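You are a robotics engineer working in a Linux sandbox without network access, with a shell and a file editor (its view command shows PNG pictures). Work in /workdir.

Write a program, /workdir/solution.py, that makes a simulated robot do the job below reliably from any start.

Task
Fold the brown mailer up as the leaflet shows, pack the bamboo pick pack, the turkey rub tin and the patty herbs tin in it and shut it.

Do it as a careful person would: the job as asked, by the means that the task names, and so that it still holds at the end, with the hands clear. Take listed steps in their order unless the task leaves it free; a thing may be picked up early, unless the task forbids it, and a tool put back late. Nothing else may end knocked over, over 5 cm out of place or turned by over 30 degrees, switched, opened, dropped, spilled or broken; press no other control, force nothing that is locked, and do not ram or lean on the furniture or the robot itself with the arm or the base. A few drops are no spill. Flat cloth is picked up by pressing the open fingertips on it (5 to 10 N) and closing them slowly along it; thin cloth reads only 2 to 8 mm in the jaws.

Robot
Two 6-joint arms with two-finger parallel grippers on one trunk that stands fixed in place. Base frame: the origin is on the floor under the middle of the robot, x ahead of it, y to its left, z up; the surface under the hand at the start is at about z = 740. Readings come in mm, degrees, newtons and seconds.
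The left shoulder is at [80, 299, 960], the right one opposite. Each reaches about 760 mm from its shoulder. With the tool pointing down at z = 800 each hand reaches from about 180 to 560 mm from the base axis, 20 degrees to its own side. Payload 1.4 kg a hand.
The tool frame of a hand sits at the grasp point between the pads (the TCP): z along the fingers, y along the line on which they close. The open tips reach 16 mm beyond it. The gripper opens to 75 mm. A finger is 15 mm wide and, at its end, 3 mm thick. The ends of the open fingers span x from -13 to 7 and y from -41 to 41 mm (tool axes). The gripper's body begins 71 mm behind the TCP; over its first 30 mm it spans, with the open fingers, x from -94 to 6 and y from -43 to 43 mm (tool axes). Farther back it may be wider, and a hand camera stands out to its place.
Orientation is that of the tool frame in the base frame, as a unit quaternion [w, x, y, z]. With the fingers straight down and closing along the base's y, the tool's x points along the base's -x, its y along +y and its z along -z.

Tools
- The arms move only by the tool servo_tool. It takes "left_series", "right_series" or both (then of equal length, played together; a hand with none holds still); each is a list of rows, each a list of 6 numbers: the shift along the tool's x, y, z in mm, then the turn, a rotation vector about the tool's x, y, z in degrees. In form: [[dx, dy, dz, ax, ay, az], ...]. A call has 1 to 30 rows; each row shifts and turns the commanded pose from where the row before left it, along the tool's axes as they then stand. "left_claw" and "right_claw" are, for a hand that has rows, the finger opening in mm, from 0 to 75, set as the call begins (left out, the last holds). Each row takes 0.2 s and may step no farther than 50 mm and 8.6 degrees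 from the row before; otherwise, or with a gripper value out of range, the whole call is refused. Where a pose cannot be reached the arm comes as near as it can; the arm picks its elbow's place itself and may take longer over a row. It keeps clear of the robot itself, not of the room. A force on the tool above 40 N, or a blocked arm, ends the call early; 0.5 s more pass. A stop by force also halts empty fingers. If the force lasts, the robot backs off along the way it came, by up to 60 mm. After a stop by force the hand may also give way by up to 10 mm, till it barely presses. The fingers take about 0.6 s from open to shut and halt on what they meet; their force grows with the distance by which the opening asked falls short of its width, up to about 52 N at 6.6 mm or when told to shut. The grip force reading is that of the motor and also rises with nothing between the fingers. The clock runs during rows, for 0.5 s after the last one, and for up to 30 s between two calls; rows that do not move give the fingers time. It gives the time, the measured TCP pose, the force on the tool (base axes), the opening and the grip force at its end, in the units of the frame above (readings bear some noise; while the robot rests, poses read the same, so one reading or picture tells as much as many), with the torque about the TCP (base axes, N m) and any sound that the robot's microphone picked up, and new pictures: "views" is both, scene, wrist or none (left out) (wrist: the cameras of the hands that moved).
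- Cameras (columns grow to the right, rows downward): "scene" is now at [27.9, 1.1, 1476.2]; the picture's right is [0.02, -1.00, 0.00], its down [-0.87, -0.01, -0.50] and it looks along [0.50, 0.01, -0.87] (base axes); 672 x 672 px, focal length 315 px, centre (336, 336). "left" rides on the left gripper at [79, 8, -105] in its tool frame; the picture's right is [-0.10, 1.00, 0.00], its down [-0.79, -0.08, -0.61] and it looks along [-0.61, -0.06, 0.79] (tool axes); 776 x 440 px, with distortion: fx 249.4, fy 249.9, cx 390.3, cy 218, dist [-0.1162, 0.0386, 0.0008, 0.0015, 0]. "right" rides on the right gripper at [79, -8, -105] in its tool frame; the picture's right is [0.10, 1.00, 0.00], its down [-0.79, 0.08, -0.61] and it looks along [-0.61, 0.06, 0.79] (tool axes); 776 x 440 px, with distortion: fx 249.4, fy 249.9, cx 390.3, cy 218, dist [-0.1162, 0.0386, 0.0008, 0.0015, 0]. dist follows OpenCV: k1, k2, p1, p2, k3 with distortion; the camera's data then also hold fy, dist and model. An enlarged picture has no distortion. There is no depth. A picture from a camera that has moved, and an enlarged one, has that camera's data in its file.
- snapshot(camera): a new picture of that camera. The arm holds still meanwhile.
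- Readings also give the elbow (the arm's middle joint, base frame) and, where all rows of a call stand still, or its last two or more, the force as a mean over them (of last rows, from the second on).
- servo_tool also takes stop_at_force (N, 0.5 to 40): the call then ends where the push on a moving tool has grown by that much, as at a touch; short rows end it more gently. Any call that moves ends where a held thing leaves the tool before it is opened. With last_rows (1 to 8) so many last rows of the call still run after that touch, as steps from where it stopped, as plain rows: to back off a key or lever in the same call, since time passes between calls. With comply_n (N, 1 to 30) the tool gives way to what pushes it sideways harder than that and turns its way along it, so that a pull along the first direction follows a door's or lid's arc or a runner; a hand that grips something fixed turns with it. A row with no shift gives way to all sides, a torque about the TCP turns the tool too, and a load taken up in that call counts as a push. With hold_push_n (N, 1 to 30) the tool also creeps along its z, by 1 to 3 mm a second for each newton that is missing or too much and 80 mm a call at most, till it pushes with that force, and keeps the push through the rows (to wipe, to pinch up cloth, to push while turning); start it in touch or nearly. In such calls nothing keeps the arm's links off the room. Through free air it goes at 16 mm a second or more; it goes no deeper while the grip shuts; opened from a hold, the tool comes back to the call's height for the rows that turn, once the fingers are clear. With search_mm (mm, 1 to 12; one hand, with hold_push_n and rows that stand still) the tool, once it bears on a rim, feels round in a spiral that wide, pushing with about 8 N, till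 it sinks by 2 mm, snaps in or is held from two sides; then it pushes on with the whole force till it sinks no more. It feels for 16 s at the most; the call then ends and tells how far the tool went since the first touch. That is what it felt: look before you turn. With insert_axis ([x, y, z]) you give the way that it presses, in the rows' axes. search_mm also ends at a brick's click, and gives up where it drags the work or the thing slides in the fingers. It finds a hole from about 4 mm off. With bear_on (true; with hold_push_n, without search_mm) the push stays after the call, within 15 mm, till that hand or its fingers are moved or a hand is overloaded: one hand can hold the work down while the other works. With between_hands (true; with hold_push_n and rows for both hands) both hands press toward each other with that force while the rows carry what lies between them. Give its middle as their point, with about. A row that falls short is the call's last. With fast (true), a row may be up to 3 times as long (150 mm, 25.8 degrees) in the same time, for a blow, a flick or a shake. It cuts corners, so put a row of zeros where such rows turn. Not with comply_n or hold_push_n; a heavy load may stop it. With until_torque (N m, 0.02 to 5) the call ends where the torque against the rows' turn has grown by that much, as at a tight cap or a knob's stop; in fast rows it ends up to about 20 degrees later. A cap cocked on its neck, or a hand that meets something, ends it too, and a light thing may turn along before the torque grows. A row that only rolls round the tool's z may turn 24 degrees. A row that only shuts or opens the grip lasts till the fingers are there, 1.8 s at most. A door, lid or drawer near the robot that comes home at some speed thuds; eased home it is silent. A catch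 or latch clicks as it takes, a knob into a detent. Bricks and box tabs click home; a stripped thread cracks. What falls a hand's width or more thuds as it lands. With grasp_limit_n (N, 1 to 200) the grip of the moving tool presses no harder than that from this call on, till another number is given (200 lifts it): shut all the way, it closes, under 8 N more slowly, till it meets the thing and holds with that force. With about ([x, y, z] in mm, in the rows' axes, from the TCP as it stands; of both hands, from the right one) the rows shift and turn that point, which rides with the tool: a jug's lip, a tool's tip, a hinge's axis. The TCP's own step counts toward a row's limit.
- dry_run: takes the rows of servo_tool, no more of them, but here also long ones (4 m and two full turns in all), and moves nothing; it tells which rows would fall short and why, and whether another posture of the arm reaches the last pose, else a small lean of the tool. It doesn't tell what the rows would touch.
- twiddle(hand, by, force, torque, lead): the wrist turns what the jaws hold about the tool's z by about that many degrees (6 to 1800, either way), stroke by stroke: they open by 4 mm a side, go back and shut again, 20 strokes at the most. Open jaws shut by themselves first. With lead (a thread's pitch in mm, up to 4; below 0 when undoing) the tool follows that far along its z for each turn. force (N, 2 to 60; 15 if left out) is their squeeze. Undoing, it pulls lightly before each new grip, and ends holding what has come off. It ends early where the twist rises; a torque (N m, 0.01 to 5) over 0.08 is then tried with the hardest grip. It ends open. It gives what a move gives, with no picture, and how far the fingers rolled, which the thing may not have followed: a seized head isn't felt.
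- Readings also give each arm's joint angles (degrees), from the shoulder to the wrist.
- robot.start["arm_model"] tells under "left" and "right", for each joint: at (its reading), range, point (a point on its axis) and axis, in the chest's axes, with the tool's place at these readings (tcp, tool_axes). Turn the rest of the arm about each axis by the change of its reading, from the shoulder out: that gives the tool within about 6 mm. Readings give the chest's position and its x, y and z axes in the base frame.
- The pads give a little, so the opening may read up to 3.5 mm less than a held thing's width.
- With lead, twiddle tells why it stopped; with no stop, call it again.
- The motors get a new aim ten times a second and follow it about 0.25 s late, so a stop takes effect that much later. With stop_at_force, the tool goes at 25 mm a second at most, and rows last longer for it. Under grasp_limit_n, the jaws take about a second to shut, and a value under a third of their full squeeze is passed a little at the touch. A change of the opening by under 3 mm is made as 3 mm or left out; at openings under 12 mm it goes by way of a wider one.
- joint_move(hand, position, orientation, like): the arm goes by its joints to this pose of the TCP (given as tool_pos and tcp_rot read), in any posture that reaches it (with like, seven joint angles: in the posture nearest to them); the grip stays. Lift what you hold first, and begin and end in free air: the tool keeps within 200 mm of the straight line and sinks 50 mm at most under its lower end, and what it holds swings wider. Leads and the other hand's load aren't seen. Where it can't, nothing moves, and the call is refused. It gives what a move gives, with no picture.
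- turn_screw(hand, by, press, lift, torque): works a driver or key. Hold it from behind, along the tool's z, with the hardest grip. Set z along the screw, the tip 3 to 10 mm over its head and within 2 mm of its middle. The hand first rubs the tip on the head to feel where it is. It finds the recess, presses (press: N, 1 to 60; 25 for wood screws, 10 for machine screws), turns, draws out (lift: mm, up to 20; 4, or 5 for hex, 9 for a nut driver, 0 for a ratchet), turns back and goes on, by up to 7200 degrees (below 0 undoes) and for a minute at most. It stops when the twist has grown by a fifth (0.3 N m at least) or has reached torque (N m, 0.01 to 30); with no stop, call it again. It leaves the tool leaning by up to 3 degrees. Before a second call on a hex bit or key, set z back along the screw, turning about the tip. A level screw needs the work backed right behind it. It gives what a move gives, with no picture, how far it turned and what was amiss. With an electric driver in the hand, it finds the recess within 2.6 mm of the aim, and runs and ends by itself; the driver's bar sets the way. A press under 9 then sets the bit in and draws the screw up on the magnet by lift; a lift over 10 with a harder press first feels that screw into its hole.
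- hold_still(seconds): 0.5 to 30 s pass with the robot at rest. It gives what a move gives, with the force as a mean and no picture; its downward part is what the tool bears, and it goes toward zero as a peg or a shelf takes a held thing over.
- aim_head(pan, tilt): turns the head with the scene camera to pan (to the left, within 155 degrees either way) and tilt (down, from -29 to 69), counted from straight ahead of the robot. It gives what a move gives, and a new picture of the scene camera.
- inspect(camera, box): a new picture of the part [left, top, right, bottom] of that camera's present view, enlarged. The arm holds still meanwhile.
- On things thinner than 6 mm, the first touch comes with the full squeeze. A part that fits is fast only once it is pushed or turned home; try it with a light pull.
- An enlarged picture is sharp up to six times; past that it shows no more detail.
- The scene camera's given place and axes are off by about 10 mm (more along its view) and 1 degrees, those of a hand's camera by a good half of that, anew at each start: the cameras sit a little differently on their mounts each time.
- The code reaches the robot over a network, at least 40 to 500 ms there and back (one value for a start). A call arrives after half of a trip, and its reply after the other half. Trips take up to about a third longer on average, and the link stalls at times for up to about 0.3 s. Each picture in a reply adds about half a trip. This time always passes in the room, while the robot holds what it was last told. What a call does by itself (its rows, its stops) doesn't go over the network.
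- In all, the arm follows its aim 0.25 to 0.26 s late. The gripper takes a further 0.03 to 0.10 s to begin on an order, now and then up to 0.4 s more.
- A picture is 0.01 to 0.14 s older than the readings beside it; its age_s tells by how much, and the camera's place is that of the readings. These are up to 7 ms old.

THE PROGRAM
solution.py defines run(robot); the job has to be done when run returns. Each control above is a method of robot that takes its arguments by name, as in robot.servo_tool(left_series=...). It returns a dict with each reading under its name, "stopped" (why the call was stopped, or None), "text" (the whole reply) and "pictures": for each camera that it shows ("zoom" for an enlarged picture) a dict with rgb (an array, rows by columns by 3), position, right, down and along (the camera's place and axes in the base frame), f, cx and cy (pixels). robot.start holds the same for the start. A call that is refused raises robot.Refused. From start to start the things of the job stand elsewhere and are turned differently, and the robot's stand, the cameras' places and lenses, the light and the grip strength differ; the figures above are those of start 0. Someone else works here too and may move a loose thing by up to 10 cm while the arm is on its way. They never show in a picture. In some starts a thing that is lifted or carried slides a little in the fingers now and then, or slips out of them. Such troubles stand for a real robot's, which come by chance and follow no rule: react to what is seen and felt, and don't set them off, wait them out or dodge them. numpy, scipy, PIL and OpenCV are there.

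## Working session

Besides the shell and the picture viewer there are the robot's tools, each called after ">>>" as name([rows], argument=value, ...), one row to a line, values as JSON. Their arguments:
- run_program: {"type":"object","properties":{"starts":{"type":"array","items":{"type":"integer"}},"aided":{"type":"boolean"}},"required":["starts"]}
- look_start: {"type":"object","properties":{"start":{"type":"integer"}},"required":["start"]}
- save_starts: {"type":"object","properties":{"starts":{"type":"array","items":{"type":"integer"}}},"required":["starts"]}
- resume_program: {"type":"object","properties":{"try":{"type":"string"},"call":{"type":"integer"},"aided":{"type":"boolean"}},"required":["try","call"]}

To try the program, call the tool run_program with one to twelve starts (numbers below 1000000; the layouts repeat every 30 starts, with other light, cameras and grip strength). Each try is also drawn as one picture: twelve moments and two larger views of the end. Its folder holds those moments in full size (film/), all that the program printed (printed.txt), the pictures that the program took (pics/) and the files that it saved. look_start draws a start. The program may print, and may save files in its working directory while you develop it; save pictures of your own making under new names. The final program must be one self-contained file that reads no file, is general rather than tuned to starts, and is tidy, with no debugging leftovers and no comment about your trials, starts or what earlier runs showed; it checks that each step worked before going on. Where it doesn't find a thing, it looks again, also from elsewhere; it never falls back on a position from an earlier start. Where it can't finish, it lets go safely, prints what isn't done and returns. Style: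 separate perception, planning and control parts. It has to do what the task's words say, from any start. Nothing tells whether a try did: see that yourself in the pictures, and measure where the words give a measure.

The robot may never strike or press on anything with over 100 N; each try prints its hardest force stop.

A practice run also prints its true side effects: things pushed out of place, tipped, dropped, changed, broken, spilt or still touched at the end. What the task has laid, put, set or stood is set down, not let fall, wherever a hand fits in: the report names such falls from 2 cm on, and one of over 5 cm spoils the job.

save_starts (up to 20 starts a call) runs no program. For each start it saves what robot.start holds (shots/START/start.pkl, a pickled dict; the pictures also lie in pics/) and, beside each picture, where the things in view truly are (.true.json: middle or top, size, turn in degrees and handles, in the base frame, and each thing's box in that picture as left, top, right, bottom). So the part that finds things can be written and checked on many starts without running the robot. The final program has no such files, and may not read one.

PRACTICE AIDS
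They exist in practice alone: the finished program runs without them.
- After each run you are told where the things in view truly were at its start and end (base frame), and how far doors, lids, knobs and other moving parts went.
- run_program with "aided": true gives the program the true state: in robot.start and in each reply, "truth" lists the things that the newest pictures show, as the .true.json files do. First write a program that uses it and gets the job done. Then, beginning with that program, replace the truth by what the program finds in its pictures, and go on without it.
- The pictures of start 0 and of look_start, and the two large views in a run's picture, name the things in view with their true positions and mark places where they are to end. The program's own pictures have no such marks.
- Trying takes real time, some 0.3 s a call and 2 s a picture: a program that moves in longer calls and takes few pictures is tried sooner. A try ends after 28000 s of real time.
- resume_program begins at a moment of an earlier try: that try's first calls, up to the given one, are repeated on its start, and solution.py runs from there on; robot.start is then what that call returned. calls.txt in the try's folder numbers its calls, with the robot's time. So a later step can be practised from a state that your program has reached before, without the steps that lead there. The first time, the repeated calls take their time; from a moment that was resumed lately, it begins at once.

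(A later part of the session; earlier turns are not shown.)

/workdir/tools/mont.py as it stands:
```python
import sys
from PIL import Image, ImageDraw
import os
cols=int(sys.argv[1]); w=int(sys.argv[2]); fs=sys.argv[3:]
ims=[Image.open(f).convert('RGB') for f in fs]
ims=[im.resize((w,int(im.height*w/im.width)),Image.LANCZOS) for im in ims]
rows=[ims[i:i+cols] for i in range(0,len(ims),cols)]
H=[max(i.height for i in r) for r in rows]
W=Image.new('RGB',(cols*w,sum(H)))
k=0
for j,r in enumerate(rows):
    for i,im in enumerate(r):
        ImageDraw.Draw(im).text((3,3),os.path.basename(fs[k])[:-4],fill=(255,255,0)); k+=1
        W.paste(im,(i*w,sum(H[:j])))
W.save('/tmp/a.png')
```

```bash
cd /workdir; mkdir -p src; head -5 runs/007_start14/calls.txt; tail -3 runs/007_start14/calls.txt
cat > src/00_head.py <<'E'
"""Folds a roll-end mailer from its flat blank, packs three things into it and shuts it.

Lengths are in mm, angles in degrees, forces in N.  Poses are 4 x 4 matrices.
"""
import cv2
import numpy as np
from scipy.ndimage import map_coordinates
from scipy.optimize import least_squares
from scipy.spatial.transform import Rotation

TABLE_Z = 740.0
HANDS = ("left", "right")


class Trouble(Exception):
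    """A step did not work and can't be repaired where it was noticed."""


E
cat > src/10_geometry.py <<'E'
# ======================================================================================
# Geometry
# ======================================================================================

def unit(v):
    v = np.asarray(v, float)
    return v / np.linalg.norm(v)


def cos(degrees):
    return np.cos(np.radians(degrees))


def sin(degrees):
    return np.sin(np.radians(degrees))


def wrap(degrees):
    return (degrees + 180.0) % 360.0 - 180.0


def turn(vector):
    """Rotation matrix of a rotation vector in degrees."""
    return cv2.Rodrigues(np.radians(np.asarray(vector, float)))[0]


def turn_vector(matrix):
    return np.degrees(Rotation.from_matrix(matrix[:3, :3]).as_rotvec())


def rot_x(angle):
    return turn([angle, 0, 0])


def rot_y(angle):
    return turn([0, angle, 0])


def rot_z(angle):
    return turn([0, 0, angle])


def pose(position=(0, 0, 0), rotation=np.eye(3)):
    matrix = np.eye(4)
    matrix[:3, :3] = rotation
    matrix[:3, 3] = position
    return matrix


def twist(six):
    return pose(six[:3], turn(six[3:]))


def about(point, rotation):
    """The pose that turns things about a point."""
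    return pose(point - rotation @ point, rotation)


def inverse(matrix):
    return pose(-matrix[:3, :3].T @ matrix[:3, 3], matrix[:3, :3].T)


def carry(matrix, points):
    return np.asarray(points, float) @ matrix[:3, :3].T + matrix[:3, 3]


def shifted(matrix, shift):
    return pose(matrix[:3, 3] + shift, matrix[:3, :3])


def difference(a, b):
    """Shift and turn (base axes) that lead from pose b to pose a."""
    return np.r_[a[:3, 3] - b[:3, 3], turn_vector(a[:3, :3] @ b[:3, :3].T)]


def blend(a, b, share):
    step = difference(b, a) * share
    return pose(a[:3, 3] + step[:3], turn(step[3:]) @ a[:3, :3])


def yaw_of(matrix):
    return np.degrees(np.arctan2(matrix[1, 0], matrix[0, 0]))


def on_table(x, y, yaw):
    return pose([x, y, TABLE_Z], rot_z(yaw))


E
cat > src/20_mailer.py <<'E'
# ======================================================================================
# Models: the mailer
#
# Mailer frame: origin under the middle of its floor, x to its right, y to its lid, z up.
# Panels are named by kind, with "+" or "-" for the side of x on which they lie.
# ======================================================================================

CARD = 3.0
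HALF_DEPTH = 56.4
HALF_LENGTH = 98.2
WALL = 63.0
EAR_X = 95.0
WING_X = 87.0
LID = 109.5


class Panel:
    """A flat piece of the blank.  Its outline runs anticlockwise; cut edges are the free ones."""

    def __init__(self, parent, pivot, axis, outline, joined):
        self.parent = parent
        self.pivot = np.array([*pivot, CARD / 2])
        self.axis = np.array([*axis, 0.0])
        self.outline = np.array(outline, float)
        self.joined = set(joined)

    def mirrored(self, flip_x):
        """The same panel on the other side of the y axis (flip_x) or of the x axis."""
        flip = np.array([-1, 1] if flip_x else [1, -1])
        count = len(self.outline)
        return Panel(self.parent, self.pivot[:2] * flip, -self.axis[:2] * flip, (self.outline * flip)[::-1],
                     [(count - 2 - edge) % count for edge in self.joined])


def _both_halves(half):
    return half + [(-x, y) for x, y in half[::-1]]


def _build_panels():
    notch = [(4, -109.2), (8.5, -112.5), (11, -119.4)]
    corner = [(83, 264), (81.3, 272.6), (76.4, 280), (69, 284.8), (60.5, 286.5)]
    panels = {
        "floor": Panel(None, (0, 0), (1, 0), _both_halves([(98.2, -56.4), (98.2, 56.4)]), range(4)),
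        "front": Panel("floor", (0, -56.4), (-1, 0), _both_halves(notch + [(96, -119.4), (96, -56.4)]), [3, 4, 5]),
        "back": Panel("floor", (0, 56.4), (1, 0), _both_halves([(96, 56.4), (96, 119.5)]), range(4)),
        "lid": Panel("back", (0, 119.5), (1, 0), _both_halves([(88.3, 119.5), (88.3, 229)]), range(4)),
        "tuck": Panel("lid", (0, 229), (1, 0), _both_halves([(83, 229)] + corner), [11]),
    }
    back_ear = Panel("back", (95, 0), (0, -1),
                     [(95, 59.3), (144.5, 59.3), (148.3, 63), (148.3, 101), (123, 115.3), (95, 117.4)], [5])
    front_ear = back_ear.mirrored(flip_x=False)
    front_ear.parent = "front"
    right_side = {
        "back_ear": back_ear,
        "front_ear": front_ear,
        "outer": Panel("floor", (98.2, 0), (0, -1), [(98.2, -58), (162.2, -58), (162.2, 58), (98.2, 58)], [1, 3]),
        "rim": Panel("outer+", (161.2, 0), (0, -1), [(161.2, -53.6), (168, -53.6), (168, 53.6), (161.2, 53.6)], [1, 3]),
        "inner": Panel("rim+", (168, 0), (0, -1), [(168, -53.6), (230.2, -51.3), (230.2, 51.3), (168, 53.6)], [3]),
        "wing": Panel("lid", (87, 0), (0, -1),
                      [(87, 122), (97, 123.3), (110, 129.8), (122, 140.5), (133, 154.2), (141.8, 168), (141.8, 203.8),
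                       (87, 223.3)], [7]),
    }
    for name, panel in right_side.items():
        panels[name + "+"] = panel
        panels[name + "-"] = panel.mirrored(flip_x=True)
        panels[name + "-"].parent = panel.parent.replace("+", "-")
    return panels


PANELS = _build_panels()
SIDES = {1: "+", -1: "-"}


class Mailer:
    """Where the mailer is and how far each crease is folded."""

    def __init__(self, place, angles=None):
        self.place = place
        self.angles = {name: 0.0 for name in PANELS if name != "floor"}
        self.angles.update(angles or {})

    def changed(self, place=None, **angles):
        return Mailer(self.place if place is None else place, {**self.angles, **angles})

    def frames(self):
        """For each panel, the pose that takes its points from the flat blank to the base frame."""
        frames = {"floor": self.place}
        for name, panel in PANELS.items():
            if panel.parent:
                frames[name] = frames[panel.parent] @ about(panel.pivot, turn(panel.axis * self.angles[name]))
        return frames


E
cat > src/22_arm.py <<'E'
# ======================================================================================
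# Models: the arms
# ======================================================================================

JOINTS = [0, 1, 3, 4, 5, 6]
TIP = np.array([0.0, 0.0, 16.0])
POINTING_DOWN = np.diag([-1.0, 1.0, -1.0])
JOINT_STIFFNESS = np.array([80.0, 80.0, 80.0, 40.0, 15.0, 15.0])


def read_pose(reply, hand):
    w, x, y, z = reply[hand + "_tcp_rot"]
    return pose(reply[hand + "_tool_pos"], Rotation.from_quat([x, y, z, w]).as_matrix())


def read_joints(reply, hand):
    return np.array(reply[hand + "_joint angles"], float)[JOINTS]


class ArmModel:
    """Kinematics of one arm: as its motors read it, and as it truly stands.

    The true pose adds joint offsets, sag under the arm's weight and a shift of its foot.
    These, with the seat of the hand camera, are the `errors` that the calibration finds.
    """

    SPREAD = np.r_[[2, 2.5, 2.5, 5, 3, 3], [0.15, 0.25, 1.0, 1.0], [3, 3, 3, 0.5, 0.5, 0.5], [5, 5, 5, 0.6, 0.6, 0.6]]

    def __init__(self, description, chest, camera_seat):
        self.zero = np.array(description["at"], float)[JOINTS]
        self.limits = np.array(description["range"], float)[JOINTS]
        self.points = np.array(description["point"], float)[JOINTS] + chest
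        self.axes = np.array([unit(description["axis"][joint]) for joint in JOINTS])
        self.tool = pose(np.array(description["tcp"]) + chest,
                         Rotation.from_matrix(np.array(description["tool_axes"]).T).as_matrix())
        self.camera_seat = camera_seat
        self.errors = np.zeros(len(self.SPREAD))

    def chain(self, joints):
        """Tool pose, and a point and the axis of each joint, at these readings."""
        rotation, shift = np.eye(3), np.zeros(3)
        points, axes = np.empty((6, 3)), np.empty((6, 3))
        for i in range(6):
            points[i], axes[i] = rotation @ self.points[i] + shift, rotation @ self.axes[i]
            rotation = rotation @ turn(self.axes[i] * (joints[i] - self.zero[i]))
            shift = points[i] - rotation @ self.points[i]
        return pose(shift, rotation) @ self.tool, points, axes

    def as_read(self, joints):
        return self.chain(joints)[0]

    def jacobian(self, joints, point=(0, 0, 0)):
        tool, points, axes = self.chain(joints)
        return np.vstack([np.cross(axes, carry(tool, point) - points).T, axes.T])

    def weight_torques(self, joints):
        """Torques (N m) of the arm's own weight on joints 2 to 5."""
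        tool, points, axes = self.chain(joints)
        centres = np.array([(points[1] + points[2]) / 2, (points[2] + points[3]) / 2, points[4], points[5],
                            carry(tool, [-35, 0, -95])])
        weights = np.array([1.3, 1.0, 0.45, 0.4, 0.7]) * 9.81e-3
        arms = [weights[i - 1:] @ (centres[i - 1:] - points[i]) for i in range(1, 5)]
        return np.array([axis[1] * arm[0] - axis[0] * arm[1] for axis, arm in zip(axes[1:5], arms)])

    def truly(self, joints, errors=None, torques=None):
        errors = self.errors if errors is None else errors
        bent = joints + errors[:6]
        bent[1:5] += errors[6:10] * (self.weight_torques(joints) if torques is None else torques)
        foot = pose(errors[10:13]) @ about(self.points[0], turn(errors[13:16]))
        return foot @ self.as_read(bent)

    def seat(self, errors=None):
        """Pose of the hand camera in the tool frame."""
        return self.camera_seat @ twist((self.errors if errors is None else errors)[16:22])

    def solve(self, goal, joints, forward=None):
        """Joint readings near `joints` that bring the tool to the goal, or None."""
        forward = forward or self.truly
        joints = np.array(joints, float)
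        scale = np.array([1, 1, 1, 200, 200, 200.0])
        for _ in range(40):
            miss = difference(goal, forward(joints))
            miss = np.r_[miss[:3], np.radians(miss[3:])] * scale
            if np.linalg.norm(miss) < 0.05:
                return joints
            jacobian = self.jacobian(joints) * scale[:, None]
            step = np.degrees(np.linalg.solve(jacobian.T @ jacobian + 25 * np.eye(6), jacobian.T @ miss))
            joints += step * min(1.0, 20 / np.abs(step).max())
        return None

    def margin(self, joints):
        """How far the joint nearest to its limit is from it."""
        return min((joints - self.limits[:, 0]).min(), (self.limits[:, 1] - joints).min())

    def yield_to(self, joints, force, point):
        """How far the soft joints' aim must lead them for a point of the tool to push with this force."""
        return np.degrees(self.jacobian(joints, point)[:3].T @ np.asarray(force, float) / 1000 / JOINT_STIFFNESS)


E
cat > src/30_camera.py <<'E'
# ======================================================================================
# Perception: pictures
# ======================================================================================

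def camera_pose(picture):
    axes = np.array([picture["right"], picture["down"], picture["along"]], float).T
    return pose(picture["position"], Rotation.from_matrix(axes).as_matrix())


class View:
    """A picture with its lens and the best known pose of its camera."""

    def __init__(self, picture, camera, name, joints=None):
        self.name, self.camera, self.joints = name, camera, joints
        self.focal = np.array([picture["f"], picture.get("fy", picture["f"])])
        self.centre = np.array([picture["cx"], picture["cy"]]) - 0.5
        self.distortion = np.array(picture["dist"], float) if picture.get("dist") is not None else None
        self.raw = np.asarray(picture["rgb"])
        self.rgb = cv2.GaussianBlur(self.raw.astype(np.float32), (0, 0), 0.8)
        self.size = np.array(self.raw.shape[1::-1])

    def pixels(self, points, camera=None):
        """Pixels of base-frame points; NaN for those beside or behind the camera."""
        local = carry(inverse(self.camera if camera is None else camera), points)
        flat = local[..., :2] / np.where(local[..., 2:] > 5, local[..., 2:], np.nan)
        if self.distortion is not None:
            k1, k2, p1, p2, _ = self.distortion
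            x, y = flat[..., 0], flat[..., 1]
            r = x * x + y * y
            gain = 1 + k1 * r + k2 * r * r
            flat = np.stack([x * gain + 2 * p1 * x * y + p2 * (r + 2 * x * x),
                             y * gain + p1 * (r + 2 * y * y) + 2 * p2 * x * y], -1)
        return flat * self.focal + self.centre

    def rays(self, pixels):
        flat = (np.asarray(pixels, float).reshape(-1, 2) - self.centre) / self.focal
        if self.distortion is not None:
            criteria = (cv2.TERM_CRITERIA_COUNT, 20, 0)
            flat = cv2.undistortPointsIter(flat[:, None], np.eye(3), self.distortion, None, None, criteria)[:, 0]
        return np.c_[flat, np.ones(len(flat))] @ self.camera[:3, :3].T

    def on_level(self, pixels, height):
        rays = self.rays(pixels)
        return self.camera[:3, 3] + rays * ((height - self.camera[2, 3]) / rays[:, 2:])

    def colours(self, pixels):
        """Colours at these pixels; NaN outside the picture."""
        where = np.nan_to_num(pixels, nan=-9.0, posinf=-9.0, neginf=-9.0)
        return np.stack([map_coordinates(self.rgb[..., channel], [where[..., 1], where[..., 0]], order=1, cval=np.nan)
                         for channel in range(3)], -1)

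    def from_above(self, xs, ys, height):
        """The picture redrawn on a level plane: rows along xs, columns along ys."""
        grid = np.stack([*np.meshgrid(xs, ys, indexing="ij"), np.full((len(xs), len(ys)), height)], -1)
        return self.colours(self.pixels(grid))


def warmth(rgb):
    """High on brown card, about zero on the blue table and on the robot."""
    return (rgb[..., 0] - rgb[..., 2]) / (rgb.mean(-1) + 10)


def find_fingertip(grey, guess):
    """Pixel of the dark, upward pointing fingertip near the guess, or None."""
    left, top = np.round(guess).astype(int) - 35
    patch = cv2.resize(grey[top:top + 85, left:left + 70], None, fx=4, fy=4, interpolation=cv2.INTER_CUBIC)
    dark, light = np.percentile(patch[-60:], 15), np.percentile(patch[:200], 60)
    labels = cv2.connectedComponents((patch < (dark + light) / 2).astype(np.uint8))[1]
    finger = np.bincount(labels[-1][labels[-1] > 0], minlength=1).argmax()
    if finger == 0:
        return None
    rows, columns = np.nonzero(labels == finger)
    end = columns[rows < rows.min() + 12]
    if rows.min() == 0 or np.ptp(end) > 36:
        return None
    return np.array([left + (end.mean() + 0.5) / 4, top + rows.min() / 4]) - 0.5


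def fingertip_corners(opening):
    """The points of the fingers that the hand camera sees as their tips (tool frame)."""
    return np.array([[6.0, side * (opening / 2 + 1.0), 15.3] for side in (-1, 1)])


E
cat > src/32_blank.py <<'E'
# ======================================================================================
# Perception: the flat blank, and the calibration on it
# ======================================================================================

def outline_samples(names, spacing=4.0):
    """Points along the cut edges of panels on the flat blank: their panels, places and outward normals."""
    owners, points, normals = [], [], []
    for name in names:
        panel = PANELS[name]
        for edge, (a, b) in enumerate(zip(panel.outline, np.roll(panel.outline, -1, 0))):
            length = np.linalg.norm(b - a)
            if edge in panel.joined or length < 7:
                continue
            count = int(length // spacing)
            for share in (np.arange(count) + 0.5) / count:
                owners.append(name)
                points.append([*(a + share * (b - a)), CARD])
                normals.append([(b - a)[1] / length, (a - b)[0] / length, 0.0])
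    return np.array(owners), np.array(points), np.array(normals)


def _blank_border():
    _, points, normals = outline_samples(PANELS)
    beyond = (points + 6 * normals)[:, :2]
    free = [all(cv2.pointPolygonTest(panel.outline.astype(np.float32), tuple(point), False) < 0
                for panel in PANELS.values()) for point in beyond]
    at_tab = (np.abs(points[:, 0]) > 229) & (np.abs(np.abs(points[:, 1]) - 30) < 13)
    return points[free & ~at_tab], normals[free & ~at_tab]


BORDER, BORDER_NORMALS = _blank_border()


def find_blank(view):
    """Rough place of the flat blank, by matching its shape to the brown part of the table."""
    cell = 5.0
    xs, ys = np.arange(-50, 1000, cell), np.arange(-650, 650, cell)
    rgb = view.from_above(xs, ys, TABLE_Z + CARD)
    with np.errstate(invalid="ignore"):
        heat, green = warmth(rgb), (rgb[..., 1] - rgb[..., 2]) / (rgb[..., 0] - rgb[..., 2] + 1e-3)
        brown = (heat > 0.55) & (green > 0.25) & (green < 0.75)
        evidence = brown - 1.0 * ((heat < 0.35) & (rgb.mean(-1) > 0.6 * np.median(rgb[brown].mean(-1))))
    half = 62
    best = (-np.inf, None)
    for yaw in range(0, 360, 4):
        shape = np.zeros((2 * half + 1,) * 2, np.uint8)
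        for panel in PANELS.values():
            corners = panel.outline @ rot_z(yaw)[:2, :2].T / cell + half
            cv2.fillPoly(shape, [np.round(corners[:, ::-1]).astype(np.int32)], 1)
        template = 2.0 * shape - cv2.dilate(shape, np.ones((9, 9), np.uint8))
        score = cv2.matchTemplate(evidence.astype(np.float32), template.astype(np.float32), cv2.TM_CCORR)
        i, j = np.unravel_index(score.argmax(), score.shape)
        if score[i, j] / shape.sum() > best[0]:
            best = (score[i, j] / shape.sum(), on_table(xs[i + half], ys[j + half], yaw))
    return best[1] if best[0] > 0.45 else None


def image_normals(view, points, alongs, outwards):
    """Pixels of edge points, and the unit normals of their edges in the picture, pointing outward."""
    pixels = view.pixels(points)
    tangents = view.pixels(points + alongs) - pixels
    normals = tangents[:, ::-1] * [1, -1] / (np.linalg.norm(tangents, axis=1)[:, None] + 1e-9)
    return pixels, normals * np.sign(((view.pixels(points + outwards) - pixels) * normals).sum(1))[:, None]


def peak_offsets(strength, weight, offsets):
    """For each row, the offset of its best weighted peak (between samples) and that peak's score."""
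    score = strength * weight
    index = score[:, 1:-1].argmax(1) + 1
    rows = np.arange(len(index))
    before, peak, after = strength[rows, index - 1], strength[rows, index], strength[rows, index + 1]
    fraction = np.clip(0.5 * (before - after) / np.minimum(before - 2 * peak + after, -1e-6), -1, 1)
    return offsets[index] + fraction * (offsets[1] - offsets[0]), score[rows, index]


def fit_blank(view, place, reach=40):
    """Fits the flat blank's border to a picture.  Gives its pose in the camera's frame, or None."""
    alongs = np.cross([0, 0, 1], BORDER_NORMALS)
    for span in [span for span in (40, 30, 20, 12, 8, 5, 3, 3) if span <= reach]:
        pixels, normals = image_normals(view, carry(place, BORDER), alongs @ place[:3, :3].T,
                                        BORDER_NORMALS @ place[:3, :3].T)
        offsets = np.arange(-span - 5, span + 5.01, 0.5)
        rgb = view.colours(pixels[:, None] + offsets[None, :, None] * normals[:, None])
        red, heat, light = rgb[..., 0] - rgb[..., 2], warmth(rgb), rgb.mean(-1)
        with np.errstate(invalid="ignore"):
            card_to_table = (heat[:, 5:-15] > 0.5) & (heat[:, 20:] < 0.3) & (light[:, 20:] > 0.45 * light[:, 5:-15])
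        found, score = peak_offsets(np.nan_to_num(red[:, 9:-11] - red[:, 11:-9]),
                                    card_to_table * np.exp(-0.5 * (offsets[10:-10] / span) ** 2), offsets[10:-10])
        seen = score > 3
        if seen.sum() < 40:
            return None
        targets, normals, points = (pixels + found[:, None] * normals)[seen], normals[seen], carry(place, BORDER[seen])
        middle = points.mean(0)

        def misses(step):
            moved = carry(pose(step[:3]) @ about(middle, turn(step[3:])), points)
            along_normal = np.nan_to_num(((view.pixels(moved) - targets) * normals).sum(1))
            return np.r_[along_normal / max(span / 5, 0.5), step * [0.02, 0.02, 0.02, 0.1, 0.1, 0.1]]

        fit = least_squares(misses, np.zeros(6), loss="cauchy", max_nfev=6)
        place = pose(fit.x[:3]) @ about(middle, turn(fit.x[3:])) @ place
    close = np.abs(fit.fun[:-6]) < 2
    if close.sum() < 70 or close.mean() < 0.7 or np.linalg.svd(points[close] - middle)[1][1] < 45 * np.sqrt(close.sum()):
        return None
    return inverse(view.camera) @ place


class Calibration:
    """Finds the errors of both arms from their cameras' sightings of the blank and of their own fingertips."""

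    def __init__(self, arms):
        self.arms = arms
        self.places = []
        self.sightings = []
        self.fingertips = []

    def blank_lies_at(self, place):
        """Sightings from now on are of the blank as it lies about there."""
        self.places.append(np.array([*place[:2, 3], yaw_of(place)]))

    def add_sighting(self, view, blank_in_camera):
        torques = self.arms[view.name].weight_torques(view.joints)
        self.sightings.append((view.name, view.joints, torques, len(self.places) - 1, blank_in_camera))

    def add_fingertips(self, view, opening):
        corners = fingertip_corners(opening)
        grey = view.rgb.mean(-1)
        found = [find_fingertip(grey, guess) for guess in view.pixels(corners, self.arms[view.name].camera_seat)]
        if all(pixel is not None for pixel in found):
            self.fingertips.append((view, corners, np.array(found)))

    def _misses(self, values):
        size = len(ArmModel.SPREAD)
        errors = dict(zip(HANDS, (values[:size], values[size:2 * size])))
        places = [on_table(*place) for place in values[2 * size:].reshape(-1, 3)]
        seats = {hand: self.arms[hand].seat(errors[hand]) for hand in HANDS}
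        misses = []
        for hand, joints, torques, index, blank_in_camera in self.sightings:
            seen = places[index] @ inverse(seats[hand] @ blank_in_camera)
            misses.append(difference(seen, self.arms[hand].truly(joints, errors[hand], torques)) * [1, 1, 1, 4, 4, 4])
        for view, corners, found in self.fingertips:
            misses.append((view.pixels(corners, seats[view.name]) - found).ravel())
        return np.concatenate(misses + [errors[hand] / ArmModel.SPREAD for hand in HANDS])

    def solve(self):
        """Updates the arm models and gives the blank's latest place."""
        size = len(ArmModel.SPREAD)
        values = np.concatenate([self.arms[hand].errors for hand in HANDS] + self.places)
        fit = least_squares(self._misses, values, loss="soft_l1", f_scale=1.5, max_nfev=12, x_scale="jac")
        for i, hand in enumerate(HANDS):
            self.arms[hand].errors = fit.x[i * size:(i + 1) * size]
        self.places = list(fit.x[2 * size:].reshape(-1, 3))
        self.misses = fit.fun
        return on_table(*self.places[-1])


E
cat > src/50_control.py <<'E'
# ======================================================================================
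# Control
# ======================================================================================

class Aim:
    """A true tool pose to go to, and the force with which a point of the tool is to push there."""

    def __init__(self, tool, force=(0, 0, 0), point=TIP):
        self.tool, self.force, self.point = tool, np.array(force, float), np.array(point, float)


class Rig:
    """The robot: moves the hands to true poses and takes pictures."""

    def __init__(self, robot):
        self.robot = robot
        self.reply = start = robot.start
        self.arms, self.sent, self.goal, self.joints, self.trim = {}, {}, {}, {}, {}
        for hand in HANDS:
            seat = inverse(read_pose(start, hand)) @ camera_pose(start["pictures"][hand])
            self.arms[hand] = ArmModel(start["arm_model"][hand], np.array(start["chest position"]), seat)
            self._start_from_reading(hand)
        self.scene_seat = np.eye(4)

    # -- readings --

    def read_joints(self, hand):
        arm, rounded = self.arms[hand], read_joints(self.reply, hand)
        exact = arm.solve(read_pose(self.reply, hand), rounded, arm.as_read)
        return rounded if exact is None else exact

    def tool(self, hand):
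        return self.arms[hand].truly(self.read_joints(hand))

    def opening(self, hand):
        return self.reply[hand + "_grip_width"]

    def force(self, hand):
        return np.array(self.reply[hand + "_ft_force"])

    def view(self, camera, box=None):
        if box is None:
            picture = self.robot.snapshot(camera=camera)["pictures"][camera]
        else:
            picture = self.robot.inspect(camera=camera, box=[int(value) for value in box])["pictures"]["zoom"]
        return self.view_of(picture, camera)

    def view_of(self, picture, camera):
        if camera == "scene":
            return View(picture, camera_pose(picture) @ self.scene_seat, camera)
        return View(picture, self.tool(camera) @ self.arms[camera].seat(), camera, self.read_joints(camera))

    # -- moves --

    def _start_from_reading(self, hand):
        self.sent[hand] = read_pose(self.reply, hand)
        self.joints[hand] = self.read_joints(hand)
        self.goal[hand] = Aim(self.tool(hand))
        self.trim[hand] = np.zeros(6)

    def models_changed(self):
        for hand in HANDS:
            goal = self.goal[hand]
            self.goal[hand] = Aim(self.arms[hand].truly(self.joints[hand]), goal.force, goal.point)

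    def _play(self, aims, claws=None, **options):
        """Sends each hand through its list of joint aims, one to a row.  False if it was cut short."""
        count = max(len(series) for series in aims.values())
        options.update({hand + "_claw": float(claw) for hand, claw in (claws or {}).items()})
        for first in range(0, count, 30):
            for hand, series in aims.items():
                rows = []
                for index in range(first, min(first + 30, count)):
                    target = self.arms[hand].as_read(series[min(index, len(series) - 1)])
                    step = inverse(self.sent[hand]) @ target
                    rows.append([float(value) for value in (*step[:3, 3], *turn_vector(step))])
                    self.sent[hand] = target
                options[hand + "_series"] = rows
            self.reply = self.robot.servo_tool(**options)
            short = any("out of reach" in key for key in self.reply)
            if short or self.reply["stopped"]:
                self.reply = self.robot.hold_still(seconds=0.5)
                for hand in aims:
                    self._start_from_reading(hand)
                return False
        return True

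    def _joint_aim(self, hand, joints, aim):
        return joints + self.arms[hand].yield_to(joints, aim.force, aim.point) + self.trim[hand]

    def _row_count(self, hand, a, b, speed):
        step = difference(b.tool, a.tool)
        travel = np.linalg.norm(carry(b.tool, b.point) - carry(a.tool, b.point)) + 3 * np.linalg.norm(b.force - a.force)
        return int(np.ceil(max(travel / (0.2 * speed), np.linalg.norm(step[:3]) / 40, np.linalg.norm(step[3:]) / 7, 1)))

    def follow(self, paths, speed=120, claws=None, wait=0, **options):
        """Moves hands along straight lines through their aims; several hands pass theirs at the same time."""
        paths = {hand: [aim if isinstance(aim, Aim) else Aim(aim) for aim in path] for hand, path in paths.items()}
        series = {hand: [] for hand in paths}
        last = {hand: self.goal[hand] for hand in paths}
        joints = {hand: self.joints[hand] for hand in paths}
        for index in range(max(len(path) for path in paths.values())):
            ends = {hand: path[min(index, len(path) - 1)] for hand, path in paths.items()}
            count = max(self._row_count(hand, last[hand], ends[hand], speed) for hand in paths)
            for hand, end in ends.items():
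                centre = pose(end.point)
                for share in np.arange(1, count + 1) / count:
                    tool = blend(last[hand].tool @ centre, end.tool @ centre, share) @ inverse(centre)
                    joints[hand] = self.arms[hand].solve(tool, joints[hand])
                    if joints[hand] is None or self.arms[hand].margin(joints[hand]) < 0:
                        raise Trouble(f"the {hand} hand can't reach {np.round(tool[:3, 3])}")
                    force = last[hand].force + share * (end.force - last[hand].force)
                    series[hand].append(self._joint_aim(hand, joints[hand], Aim(tool, force, end.point)))
            last = ends
        self.goal.update(last)
        self.joints.update(joints)
        return self._play({hand: rows + rows[-1:] * wait for hand, rows in series.items()}, claws, **options)

    def line(self, hand, *aims, claw=None, **options):
        return self.follow({hand: aims}, claws=None if claw is None else {hand: claw}, **options)

    def swing(self, goals, claws=None):
        """Moves hands through free air by their joints."""
        series = {}
        for hand, goal in goals.items():
            arm, start = self.arms[hand], self.joints[hand]
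            end = arm.solve(goal, ready_joints(hand))
            if end is None or arm.margin(end) < 0:
                raise Trouble(f"the {hand} hand can't reach {np.round(goal[:3, 3])}")
            probes = [arm.as_read(start + share * (end - start)) for share in np.linspace(0, 1, 11)]
            steps = np.array([difference(b, a) for a, b in zip(probes, probes[1:])])
            count = int(np.ceil(10 * max(np.linalg.norm(steps[:, :3], axis=1).max() / 40,
                                         np.linalg.norm(steps[:, 3:], axis=1).max() / 7.5, 0.1)))
            series[hand] = [start + share * (end - start) for share in np.arange(1, count + 1) / count]
            self.goal[hand], self.joints[hand], self.trim[hand] = Aim(goal), end, np.zeros(6)
        return self._play(series, claws)

    def settle(self, *hands, within=1.0, tries=3):
        """Trims away what friction has left between free hands and their goals."""
        for _ in range(tries):
            off = [hand for hand in hands
                   if np.linalg.norm(carry(self.tool(hand), TIP) - carry(self.goal[hand].tool, TIP)) > within]
            if not off:
                return
            for hand in off:
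                self.trim[hand] += np.clip(0.7 * (self.joints[hand] - self.read_joints(hand)), -1.5, 1.5)
            self.follow({hand: [self.goal[hand]] for hand in off})


def ready_joints(hand):
    return np.array([20.0, 25.0, 105.0, 30.0, 90.0, 0.0])


E
cat > tools/build.py <<'E'
import glob
s=''.join(open(f).read() for f in sorted(glob.glob('/workdir/src/*.py'))).rstrip()+'\n'
open('/workdir/dev/core.py','w').write(s)
E
python3 tools/build.py; cat > /tmp/t1.py <<'E'
import sys; sys.path.insert(0,'/workdir/dev')
from core import *
import pickle,json,time
np.set_printoptions(precision=1,suppress=True,linewidth=200)
for s in range(32):
    r=pickle.load(open(f'/workdir/shots/{s}/start.pkl','rb')); p=r['pictures']['scene']; v=View(p,camera_pose(p),'scene')
    m=[t for t in json.load(open(f'/workdir/shots/{s}/pics/000_scene.true.json'))['things'] if t['name']=='brown mailer'][0]
    t=time.time(); P=find_blank(v)
    print(s,None if P is None else (P[:2,3]-m['centre'][:2],round(wrap(yaw_of(P)-m['yaw']))),end='; ')
print(time.time()-t)
data=pickle.load(open('/workdir/runs/007_start14/data.pkl','rb'))
class R: start=data[0]
rig=Rig(R); cal=Calibration(rig.arms); M=on_table(439,76,-91); cal.blank_lies_at(M)
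t=time.time()
for r in data[1:]:
    rig.reply=r; h=list(r['pictures'])[0]; v=rig.view_of(r['pictures'][h],h); B=fit_blank(v,M)
    if B is None: print('fail');continue
    cal.add_sighting(v,B)
    if r[h+'_grip_width']>70: cal.add_fingertips(v,r[h+'_grip_width'])
print(time.time()-t); P=cal.solve(); print(time.time()-t,P[:3,3],yaw_of(P)); n=len(cal.sightings)
np.set_printoptions(precision=2)
print(cal.misses[:6*n].reshape(-1,6).std(0),cal.misses[6*n:-44]); print(rig.arms['left'].errors,'\n',rig.arms['right'].errors)
E
python3 /tmp/t1.py
```

```text
1 2.6 s servo_tool
2 2.8 s dry_run
3 5.2 s servo_tool
4 5.4 s dry_run
5 7.1 s servo_tool
106 122.4 s inspect
107 133.2 s hold_still
108 133.3 s inspect
0 (array([-10., -18.]), -2); 1 (array([21., -2.]), 2); 2 (array([-7.,  2.]), -1); 3 (array([ 11., -19.]), 1); 4 (array([-9.,  3.]), -2); 5 (array([-17.,   5.]), 1); 6 (array([ -1., -12.]), 0); 7 (array([ 10., -17.]), 0); 8 (array([ -4., -22.]), 1); 9 (array([-14.,  13.]), -2); 10 (array([-14.,   0.]), 0); 11 (array([ 3., -6.]), 2); 12 (array([11., -8.]), -1); 13 (array([-30.,   2.]), 2); 14 (array([ 1., -6.]), -1); 15 (array([-3.,  2.]), -2); 16 (array([-26.,  -8.]), 2); 17 (array([13.,  9.]), 1); 18 (array([3., 1.]), -2); 19 (array([-11.,   7.]), -2); 20 (array([ -3., -12.]), 0); 21 (array([ 6., -4.]), -2); 22 (array([-1., -7.]), 1); 23 (array([-9., -8.]), 2); 24 (array([-24., -11.]), -1); 25 (array([17., -5.]), 1); 26 (array([22.,  3.]), -1); 27 (array([-13., -23.]), -1); 28 (array([ 5., -1.]), 1); 29 (array([-5., -8.]), 0); 30 (array([  5., -13.]), -2); 31 (array([-34.,   8.]), -2); 0.19556927680969238
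fail
4.038100242614746
7.135586261749268 [437.5  74.9 740. ] -91.14314938825213
[1.36 1.35 4.08 1.6  2.52 0.84] [-0.03  0.26 -1.51  1.59  0.33 -0.24 -1.77  1.59 -0.22  0.53 -1.62  1.57  0.21  0.01 -1.67  1.59 -0.03  0.26 -1.77  1.59 -0.01 -0.19 -0.98  0.7  -0.16  0.04 -0.76  0.47  0.03 -0.15 -1.15  0.9  -0.02
 -0.15 -1.42  1.4  -0.22  0.04 -0.82  0.47]
[-0.14  0.15  0.1   0.51  0.02  0.03  0.02  0.02  0.68 -1.63  0.98  2.05  0.85  0.11  0.16  0.14  0.05  1.76  0.51  0.12 -0.1  -0.4 ] 
 [-0.    1.41  0.16  0.79  0.09 -0.43  0.12  0.03  0.7   0.02 13.83 -3.36 18.53 -1.29 -0.36 -0.   -5.22 -6.4   0.74  0.18  0.03 -0.13]
```

```bash
cd /workdir; cat >> src/10_geometry.py <<'E'
def minimise(misses, values, rounds, outliers=None, nudge=1e-3):
    """Gauss-Newton on a vector of misses; the first `outliers` of them count less once they pass 1."""
    values = np.array(values, float)
    for _ in range(rounds):
        miss = misses(values)
        slopes = np.stack([(misses(values + nudge * axis) - miss) / nudge for axis in np.eye(len(values))], 1)
        weight = np.ones(len(miss))
        if outliers:
            weight[:outliers] = 1 / (1 + miss[:outliers] ** 2)
        weighted = slopes.T * weight
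        values -= np.linalg.solve(weighted @ slopes + 1e-9 * np.eye(len(values)), weighted @ miss)
    return values


E
python3 - <<'E'
import re
p='/workdir/src/32_blank.py'; s=open(p).read()
s=s.replace('''        fit = least_squares(misses, np.zeros(6), loss="cauchy", max_nfev=6)
        place = pose(fit.x[:3]) @ about(middle, turn(fit.x[3:])) @ place
    close = np.abs(fit.fun[:-6]) < 2
    if close.sum() < 70 or close.mean() < 0.7 or np.linalg.svd(points[close] - middle)[1][1] < 45 * np.sqrt(close.sum()):
        return None
''','''        step = minimise(misses, np.zeros(6), 4, outliers=len(points))
        place = pose(step[:3]) @ about(middle, turn(step[3:])) @ place
    close = np.abs(misses(step)[:-6]) < 2
    if close.sum() < 70 or close.mean() < 0.7 or np.linalg.eigvalsh(np.cov(points[close].T))[1] < 45 ** 2:
        return None
''')
s=s.replace('''        fit = least_squares(self._misses, values, loss="soft_l1", f_scale=1.5, max_nfev=12, x_scale="jac")
        for i, hand in enumerate(HANDS):
            self.arms[hand].errors = fit.x[i * size:(i + 1) * size]
        self.places = list(fit.x[2 * size:].reshape(-1, 3))
        self.misses = fit.fun
''','''        values = minimise(self._misses, values, 2)
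        values = minimise(lambda trial: self._misses(trial) / 2.5, values, 3,
                          outliers=6 * len(self.sightings) + 4 * len(self.fingertips))
        for i, hand in enumerate(HANDS):
            self.arms[hand].errors = values[i * size:(i + 1) * size]
        self.places = list(values[2 * size:].reshape(-1, 3))
        self.misses = self._misses(values)
''')
open(p,'w').write(s)
p='/workdir/src/00_head.py'; s=open(p).read().replace("from scipy.optimize import least_squares\n",""); open(p,'w').write(s)
E
python3 tools/build.py; sed -i 's/^for s in range(32)/for s in range(1)/' /tmp/t1.py; python3 /tmp/t1.py
```

```text
0 (array([-10., -18.]), -2); 0.19680237770080566
fail
3.315852403640747
5.284961700439453 [424.6  70.6 740. ] -91.94371449355495
[0.76 0.97 0.62 0.58 0.52 0.63] [ 0.27  0.23 -0.18  0.1   0.62 -0.27 -0.44  0.1   0.08  0.5  -0.29  0.08  0.51 -0.02 -0.34  0.1   0.27  0.23 -0.44  0.1   0.53  0.08 -0.38 -0.05  0.39  0.31 -0.16 -0.28  0.57  0.12 -0.56  0.16  0.53
  0.12 -0.82  0.66  0.33  0.31 -0.22 -0.28]
[ 0.25 -0.58  0.    2.98 -1.3  -0.16  0.05  0.03  0.42 -0.17 -0.13  2.73 -2.03  0.01 -0.21 -0.02 -2.51  2.3   1.63  0.22  0.63  0.26] 
 [-0.17  0.35 -0.5   4.28  1.04 -0.61  0.    0.15  0.39  0.54  0.13 -2.73 -1.83 -0.46 -0.61 -0.01 -5.17 -6.95  0.65 -0.09 -0.14  0.28]
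```

```bash
cd /workdir
cat > src/40_plan.py <<'E'
# ======================================================================================
# Planning: hand poses
# ======================================================================================

def hand_turn(heading, lean, roll=0.0):
    """Fingers leaning from straight down toward a heading.  At roll 0 the camera trails, at 90 it is on their right."""
    return rot_z(heading) @ rot_y(-lean) @ rot_z(roll) @ POINTING_DOWN


def tool_at(place, rotation, point=TIP):
    """The tool pose that puts a point of the tool at this place."""
    return pose(np.asarray(place, float) - rotation @ np.asarray(point, float), rotation)


def outward(hand):
    return 1 if hand == "left" else -1


def parked(hand):
    return tool_at([270, outward(hand) * 400, 950], hand_turn(0, 0))


def calibration_poses(hand, place):
    """Varied poses from which the hand camera sees much of the blank."""
    side = outward(hand)
    middle = carry(place, [0, 40, 0])
    middle[0] = np.clip(middle[0], 400, 480)
    settings = [(-30, 70, 110, 20, 10, 10), (-20, 60, 80, 45, 40, -60), (40, -20, 100, 45, 20, 50),
                (0, 100, 80, 80, 35, 85), (-60, -30, 90, 20, 25, -75), (50, 40, 120, 10, 35, 0),
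                (-10, -50, 80, 60, 10, -20)]
    return [tool_at(middle + [dx, side * dy, height], hand_turn(-side * heading, lean, side * roll))
            for dx, dy, height, heading, lean, roll in settings]


E
cat > src/60_job.py <<'E'
# ======================================================================================
# The job
# ======================================================================================

def other(hand):
    return "right" if hand == "left" else "left"


class Job:
    def __init__(self, robot):
        self.rig = Rig(robot)
        self.calibration = Calibration(self.rig.arms)
        self.mailer = None

    def park(self, *hands):
        self.rig.swing({hand: parked(hand) for hand in hands})

    def find_mailer(self):
        place = find_blank(self.rig.view("scene"))
        if place is None:
            raise Trouble("the flat mailer was not found")
        self.mailer = Mailer(place)

    def calibrate(self):
        rig = self.rig
        self.calibration.blank_lies_at(self.mailer.place)
        for hand in HANDS:
            for goal in calibration_poses(hand, self.mailer.place):
                try:
                    rig.swing({hand: goal}, claws={hand: 75})
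                except Trouble:
                    continue
                view = rig.view(hand)
                self.calibration.add_fingertips(view, rig.opening(hand))
                sighting = fit_blank(view, self.mailer.place)
                if sighting is not None:
                    self.calibration.add_sighting(view, sighting)
            self.park(hand)
        self.mailer = Mailer(self.calibration.solve())
        rig.models_changed()


E
cat > dev/harness.py <<'E'
import sys, os, time, pickle, glob
import core
from core import *
np.set_printoptions(precision=1,suppress=True,linewidth=200)
LOG=open('log.txt','a'); T0=time.time()
def log(*a): print(*a,file=LOG,flush=True)
class Wrap:
    def __init__(s,robot,n=0): s.r=robot; s.n=n; s.start=robot.start; s.Refused=robot.Refused; s.last=robot.start; s.truth={}
    def __getattr__(s,k):
        def f(**kw):
            s.n+=1; r=getattr(s.r,k)(**kw); s.last=r
            for t in r.get('truth') or []: s.truth[t['name']]=t
            sh=[q for q in r if 'out of reach' in q]
            if sh or r.get('stopped'): log('  !!',s.n,k,r.get('stopped'),[(q[:5],str(r[q])[:150]) for q in sh])
            snd=[l for l in r['text'].split('\n') if 'sound' in l or 'click' in l or 'heard' in l]
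            if snd: log('  sound',s.n,snd)
            return r
        return f
def truth(job,r=None):
    r=r or job.rig.robot.last; o=''
    for t in r.get('truth') or []:
        n=t['name']
        if n=='brown mailer': o=f"box {t['centre']} {t['yaw']:.0f} tilt {t['tilt']} "+o
        elif 'now' in t: o+=f"{''.join(w[0] for w in n.split()[2:])}={t['now']:.0f} " if abs(t['now'])>.5 else ''
    log('   T',job.rig.robot.n,o)
def status(job,h,tag='',point=TIP):
    rig=job.rig; I=inverse(job.mailer.place); p=carry(I,carry(rig.tool(h),point)); g=carry(I,carry(rig.goal[h].tool,point))
    log(job.rig.robot.n,tag,h[0],'goal',g,'at',p,'F',I[:3,:3]@rig.force(h),'w',rig.opening(h),f"t={rig.reply['time']:.0f} real={time.time()-T0:.0f}")
def zoom(job,half=260,at=(0,40,30)):
    rig=job.rig; v=job.scene0; c=v.pixels(carry(job.mailer.place,at)); d=np.linalg.norm(carry(job.mailer.place,at)-v.camera[:3,3]); k=half*v.focal[0]/d
    w=rig.view('scene',[c[0]-k,c[1]-k,c[0]+k,c[1]+k]); truth(job); return w
def save(job,name):
    rb=job.rig.robot; job.rig.robot=None
    pickle.dump((rb.n,job),open(f'ck_{name}.pkl','wb')); job.rig.robot=rb; log('CHECKPOINT',name,'call',rb.n)
def load(robot,run,name):
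    n,job=pickle.load(open(glob.glob(f'/workdir/runs/{run:03d}_*/ck_{name}.pkl')[0],'rb')); job.rig.robot=Wrap(robot,n); return job
E
cat > solution.py <<'E'
import sys; sys.path.insert(0,'/workdir/dev')
from harness import *
def run(robot):
    job=Job(Wrap(robot)); rig=job.rig
    job.scene0=rig.view_of(robot.start['pictures']['scene'],'scene')
    job.park('left','right'); job.find_mailer(); job.calibrate(); c=job.calibration; n=len(c.sightings)
    log(n,len(c.fingertips),c.misses[:6*n].reshape(-1,6).std(0),job.mailer.place[:3,3],yaw_of(job.mailer.place))
    for h in HANDS: log(rig.arms[h].errors)
    save(job,'cal')
    M=job.mailer.place; P=lambda *p:carry(M,p)
    R=hand_turn(60,30,0)
    rig.swing({'right':tool_at(P(60,10,40),R)}); rig.settle('right'); status(job,'right')
    c=np.array([6,0,16.])
    for z in (15,10,6,3,0,-3): rig.line('right',tool_at(P(60,10,z),R,c)); status(job,'right',point=c)
    for f in (4,8,12,16): rig.line('right',Aim(tool_at(P(60,10,3),R,c),[0,0,-f])); status(job,'right',f,point=c); log(rig.read_joints('right')-rig.joints['right'],rig.arms['right'].yield_to(rig.joints['right'],[0,0,-f],TIP))
    zoom(job)
    R=hand_turn(0,25,-90); c=np.array([0,-37.5,16]); 
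    c=c if (R@c)[2]<(R@(c*[1,-1,1]))[2] else c*[1,-1,1]
    rig.swing({'left':tool_at(P(-50,-135,40),R,c)}); rig.line('left',tool_at(P(-50,-135,-8),R,c)); rig.settle('left'); status(job,'left',point=c)
    def arc(a,r=50): return tool_at(P(-50,-56.4-r*cos(a)-4*sin(a),1.5+r*sin(a)-4*cos(a)),R,c)
    rig.line('left',arc(-5),speed=40)
    for top in (30,60):
        rig.line('left',*[arc(a) for a in range(0,top+1,15)],speed=60); rig.view('left'); truth(job); status(job,'left',point=c)
        rig.line('left',*[arc(a) for a in range(top,-1,-15)],speed=60); rig.view('left'); truth(job)
    rig.line('left',arc(0),claw=0); c=TIP
    for top in (90,120):
        rig.line('left',*[arc(a) for a in range(0,top+1,15)],speed=60); rig.view('left'); truth(job); status(job,'left',point=c)
        rig.line('left',*[arc(a) for a in range(top,-1,-15)],speed=60); rig.view('left'); truth(job)
    rig.robot.hold_still(seconds=10); rig.view('left'); truth(job)
E
python3 tools/build.py
```

```text
(no output)
```

>>> run_program(starts=[14], aided=true)

```text
start 14: the program ran to its end; ended at 113 s after 65 calls; force stops 0; side effects: kit is still touched; kit front is still touched; picture: runs/008_start14/film.png
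truly, at the start (base frame, mm): brown mailer middle [439.0, 76.0, 741.0], turned -91.0 degrees; bamboo pick pack middle [556.0, -266.0, 749.0], turned -41.0 degrees; brown mailer inside top [443.0, 76.0, 743.0], turned -91.0 degrees; turkey rub tin middle [604.0, 272.0, 750.0], turned 77.0 degrees; patty herbs tin middle [692.0, 356.0, 750.0], turned 65.0 degrees; brown mailer right front ear middle [350.0, -42.0, 741.0], turned to -0.0 degrees (shut 90.0, open 0.0); brown mailer left inner wall middle [444.0, 275.0, 741.0], turned to 0.0 degrees (shut 90.0, open 0.0); brown mailer left front ear middle [356.0, 198.0, 741.0], turned to -0.0 degrees (shut 90.0, open 0.0); brown mailer left wall top middle [443.0, 241.0, 741.0], turned to 0.0 degrees (shut 90.0, open 0.0); brown mailer right inner wall middle [434.0, -123.0, 741.0], turned to 0.0 degrees (shut 90.0, open 0.0); brown mailer right wall top middle [435.0, -89.0, 741.0], turned to 0.0 degrees (shut 90.0, open 0.0); brown mailer left outer wall middle [443.0, 206.0, 741.0], turned to -0.0 degrees (shut 90.0, open 0.0); brown mailer right outer wall middle [436.0, -54.0, 741.0], turned to -0.0 degrees (shut 90.0, open 0.0); brown mailer front wall middle [352.0, 78.0, 741.0], turned to -0.0 degrees (shut 90.0, open 0.0); brown mailer left back ear middle [529.0, 194.0, 741.0], turned to 0.0 degrees (shut 90.0, open 0.0); brown mailer right back ear middle [523.0, -46.0, 741.0], turned to 0.0 degrees (shut 90.0, open 0.0)
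truly, at the end (base frame, mm): brown mailer middle [440.0, 77.0, 742.0], turned -92.0 degrees; brown mailer inside top [444.0, 77.0, 743.0], turned -92.0 degrees; turkey rub tin middle [604.0, 272.0, 750.0], turned 77.0 degrees; patty herbs tin middle [692.0, 356.0, 750.0], turned 65.0 degrees; brown mailer front wall middle [352.0, 79.0, 741.0], turned to -0.2 degrees (shut 90.0, open 0.0); brown mailer right outer wall middle [437.0, -53.0, 742.0], turned to 0.0 degrees (shut 90.0, open 0.0); brown mailer left front ear middle [357.0, 199.0, 741.0], turned to 0.1 degrees (shut 90.0, open 0.0); brown mailer right back ear middle [523.0, -46.0, 742.0], turned to 0.0 degrees (shut 90.0, open 0.0); brown mailer back wall middle [528.0, 74.0, 742.0], turned to 0.0 degrees (shut 90.0, open 0.0); brown mailer right wall top middle [436.0, -88.0, 742.0], turned to -0.0 degrees (shut 90.0, open 0.0); brown mailer right front ear middle [350.0, -41.0, 741.0], turned to 0.0 degrees (shut 90.0, open 0.0); brown mailer left outer wall middle [444.0, 207.0, 742.0], turned to -0.0 degrees (shut 90.0, open 0.0); brown mailer right inner wall middle [435.0, -122.0, 742.0], turned to -0.0 degrees (shut 90.0, open 0.0); brown mailer left wall top middle [445.0, 242.0, 742.0], turned to -0.0 degrees (shut 90.0, open 0.0); brown mailer right lid wing middle [612.0, -38.0, 742.0], turned to 0.0 degrees (shut 90.0, open 0.0); brown mailer lid middle [615.0, 72.0, 742.0], turned to -0.0 degrees (shut 90.0, open 0.0)
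truly, parts that move: brown mailer right front ear turns from 90 (shut) to 0 (open) degrees: -0 at the start, -0 to -0 on the way, 0 at the end; brown mailer left inner wall turns from 90 (shut) to 0 (open) degrees: 0 at the start, 0 to 0 on the way, 0 at the end; brown mailer left front ear turns from 90 (shut) to 0 (open) degrees: -0 at the start, -0 to 0.1 on the way, 0.1 at the end; brown mailer left wall top turns from 90 (shut) to 0 (open) degrees: 0 at the start, 0 to 0 on the way, -0 at the end; brown mailer right inner wall turns from 90 (shut) to 0 (open) degrees: 0 at the start, 0 to 0 on the way, -0 at the end; brown mailer right wall top turns from 90 (shut) to 0 (open) degrees: 0 at the start, 0 to 0 on the way, -0 at the end; brown mailer left outer wall turns from 90 (shut) to 0 (open) degrees: -0 at the start, -0 to -0 on the way, -0 at the end; brown mailer right outer wall turns from 90 (shut) to 0 (open) degrees: -0 at the start, -0 to -0 on the way, 0 at the end
```

```bash
cd /workdir; d=$(ls -d runs/* | tail -1); cat $d/log.txt; python3 tools/mont.py 3 480 $(ls $d/pics/*left.png | tail -9)
```

```text
11 11 [1.4 1.4 0.7 0.4 0.4 0.3] [425.5  70.7 740. ] -92.00882009424217
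[-0.   0.3 -0.1  3.4 -1.6 -0.2 -0.   0.   0.1  0.2 -0.1  0.8 -2.   0.3 -0.6  0.  -2.1  2.1  1.5  0.1  0.4  0.4]
[-0.3  0.3  1.   4.3  1.  -0.5 -0.  -0.  -0.2  0.1  0.1 -0.8 -2.1 -0.5 -0.5 -0.  -5.8 -6.6  0.8  0.1  0.1  0.2]
CHECKPOINT cal call 28
31  r goal [60. 10. 40.] at [60.3 10.2 39.7] F [ 0.2 -0.4 -0.7] w 75.1 t=60 real=53
32  r goal [60. 10. 15.] at [62.9  7.9 13. ] F [ 1.1 -1.4  0.7] w 75.1 t=60 real=54
33  r goal [60. 10. 10.] at [63.   9.7  9. ] F [ 0.2 -1.3  1.1] w 75.1 t=61 real=55
34  r goal [60. 10.  6.] at [60.5 10.1  6.9] F [-1.2  0.2  0.8] w 75.1 t=62 real=55
35  r goal [60. 10.  3.] at [61.1 10.9  4.2] F [ 2.  -1.5  2.2] w 75.1 t=63 real=56
36  r goal [60. 10.  0.] at [60.7 10.5  4. ] F [ 1.2 -0.8  2.2] w 75.1 t=64 real=58
37  r goal [60. 10. -3.] at [59.9 10.6  3.9] F [1.1 0.4 2.2] w 75.1 t=65 real=60
38 4 r goal [60. 10.  3.] at [60.1  9.9  3. ] F [ 2.7 -2.6  6.2] w 75.1 t=66 real=62
[-0.   0.1 -0.2  0.4 -0.2 -0.2] [0.  1.4 0.9 0.6 0.3 0. ]
39 8 r goal [60. 10.  3.] at [61.1 10.6  2.3] F [0.2 0.  9. ] w 75.1 t=66 real=63
[-0.2  0.1 -0.   0.  -0.2 -0.1] [0.  2.8 1.8 1.2 0.7 0. ]
40 12 r goal [60. 10.  3.] at [60.2  8.7  0.5] F [ 2.6 -1.5 14.9] w 75.1 t=67 real=65
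[-0.   0.3 -0.  -0.  -0.2 -0. ] [0.  4.2 2.6 1.8 1.  0. ]
41 16 r goal [60. 10.  3.] at [60.1  7.9 -0.9] F [ 2.7 -1.5 19.3] w 75.1 t=68 real=66
[ 0.1  0.5  0.1 -0.2 -0.3 -0.1] [0.  5.7 3.5 2.4 1.3 0. ]
   T 42 box [440.0, 76.0, 741.0] -91 tilt 0 
45  l goal [ -50. -135.   -8.] at [ -50.3 -134.6   -8.4] F [0.6 0.2 0.6] w 75.1 t=74 real=76
   T 48 box [440.0, 77.0, 741.0] -92 tilt 0 fw=1 
48  l goal [ -50.  -101.7   23. ] at [ -56.4 -118.3   10.7] F [-0.9 -0.9 -2.4] w 75.1 t=77 real=84
   T 50 box [440.0, 77.0, 742.0] -92 tilt 0 
   T 52 box [440.0, 77.0, 741.0] -92 tilt 0 
52  l goal [-50.  -84.9  42.8] at [-53.8 -91.3  36.6] F [ 0.7 -0.5 -0.6] w 75.1 t=81 real=93
   T 54 box [440.0, 77.0, 742.0] -92 tilt 0 
   T 57 box [440.0, 77.0, 741.0] -92 tilt 0 
57  l goal [-50.  -60.4  51.5] at [-50.4 -60.8  50.3] F [-1.4 -1.6  0.4] w 0.0 t=89 real=108
   T 59 box [440.0, 77.0, 742.0] -92 tilt 0 
   T 61 box [440.0, 77.0, 741.0] -92 tilt 0 
61  l goal [-50.  -34.9  46.8] at [-51.2 -36.   45.3] F [-2.3 -1.6  0.1] w 0.0 t=97 real=122
   T 63 box [440.0, 77.0, 742.0] -92 tilt 0 
   T 65 box [440.0, 77.0, 742.0] -92 tilt 0 
```

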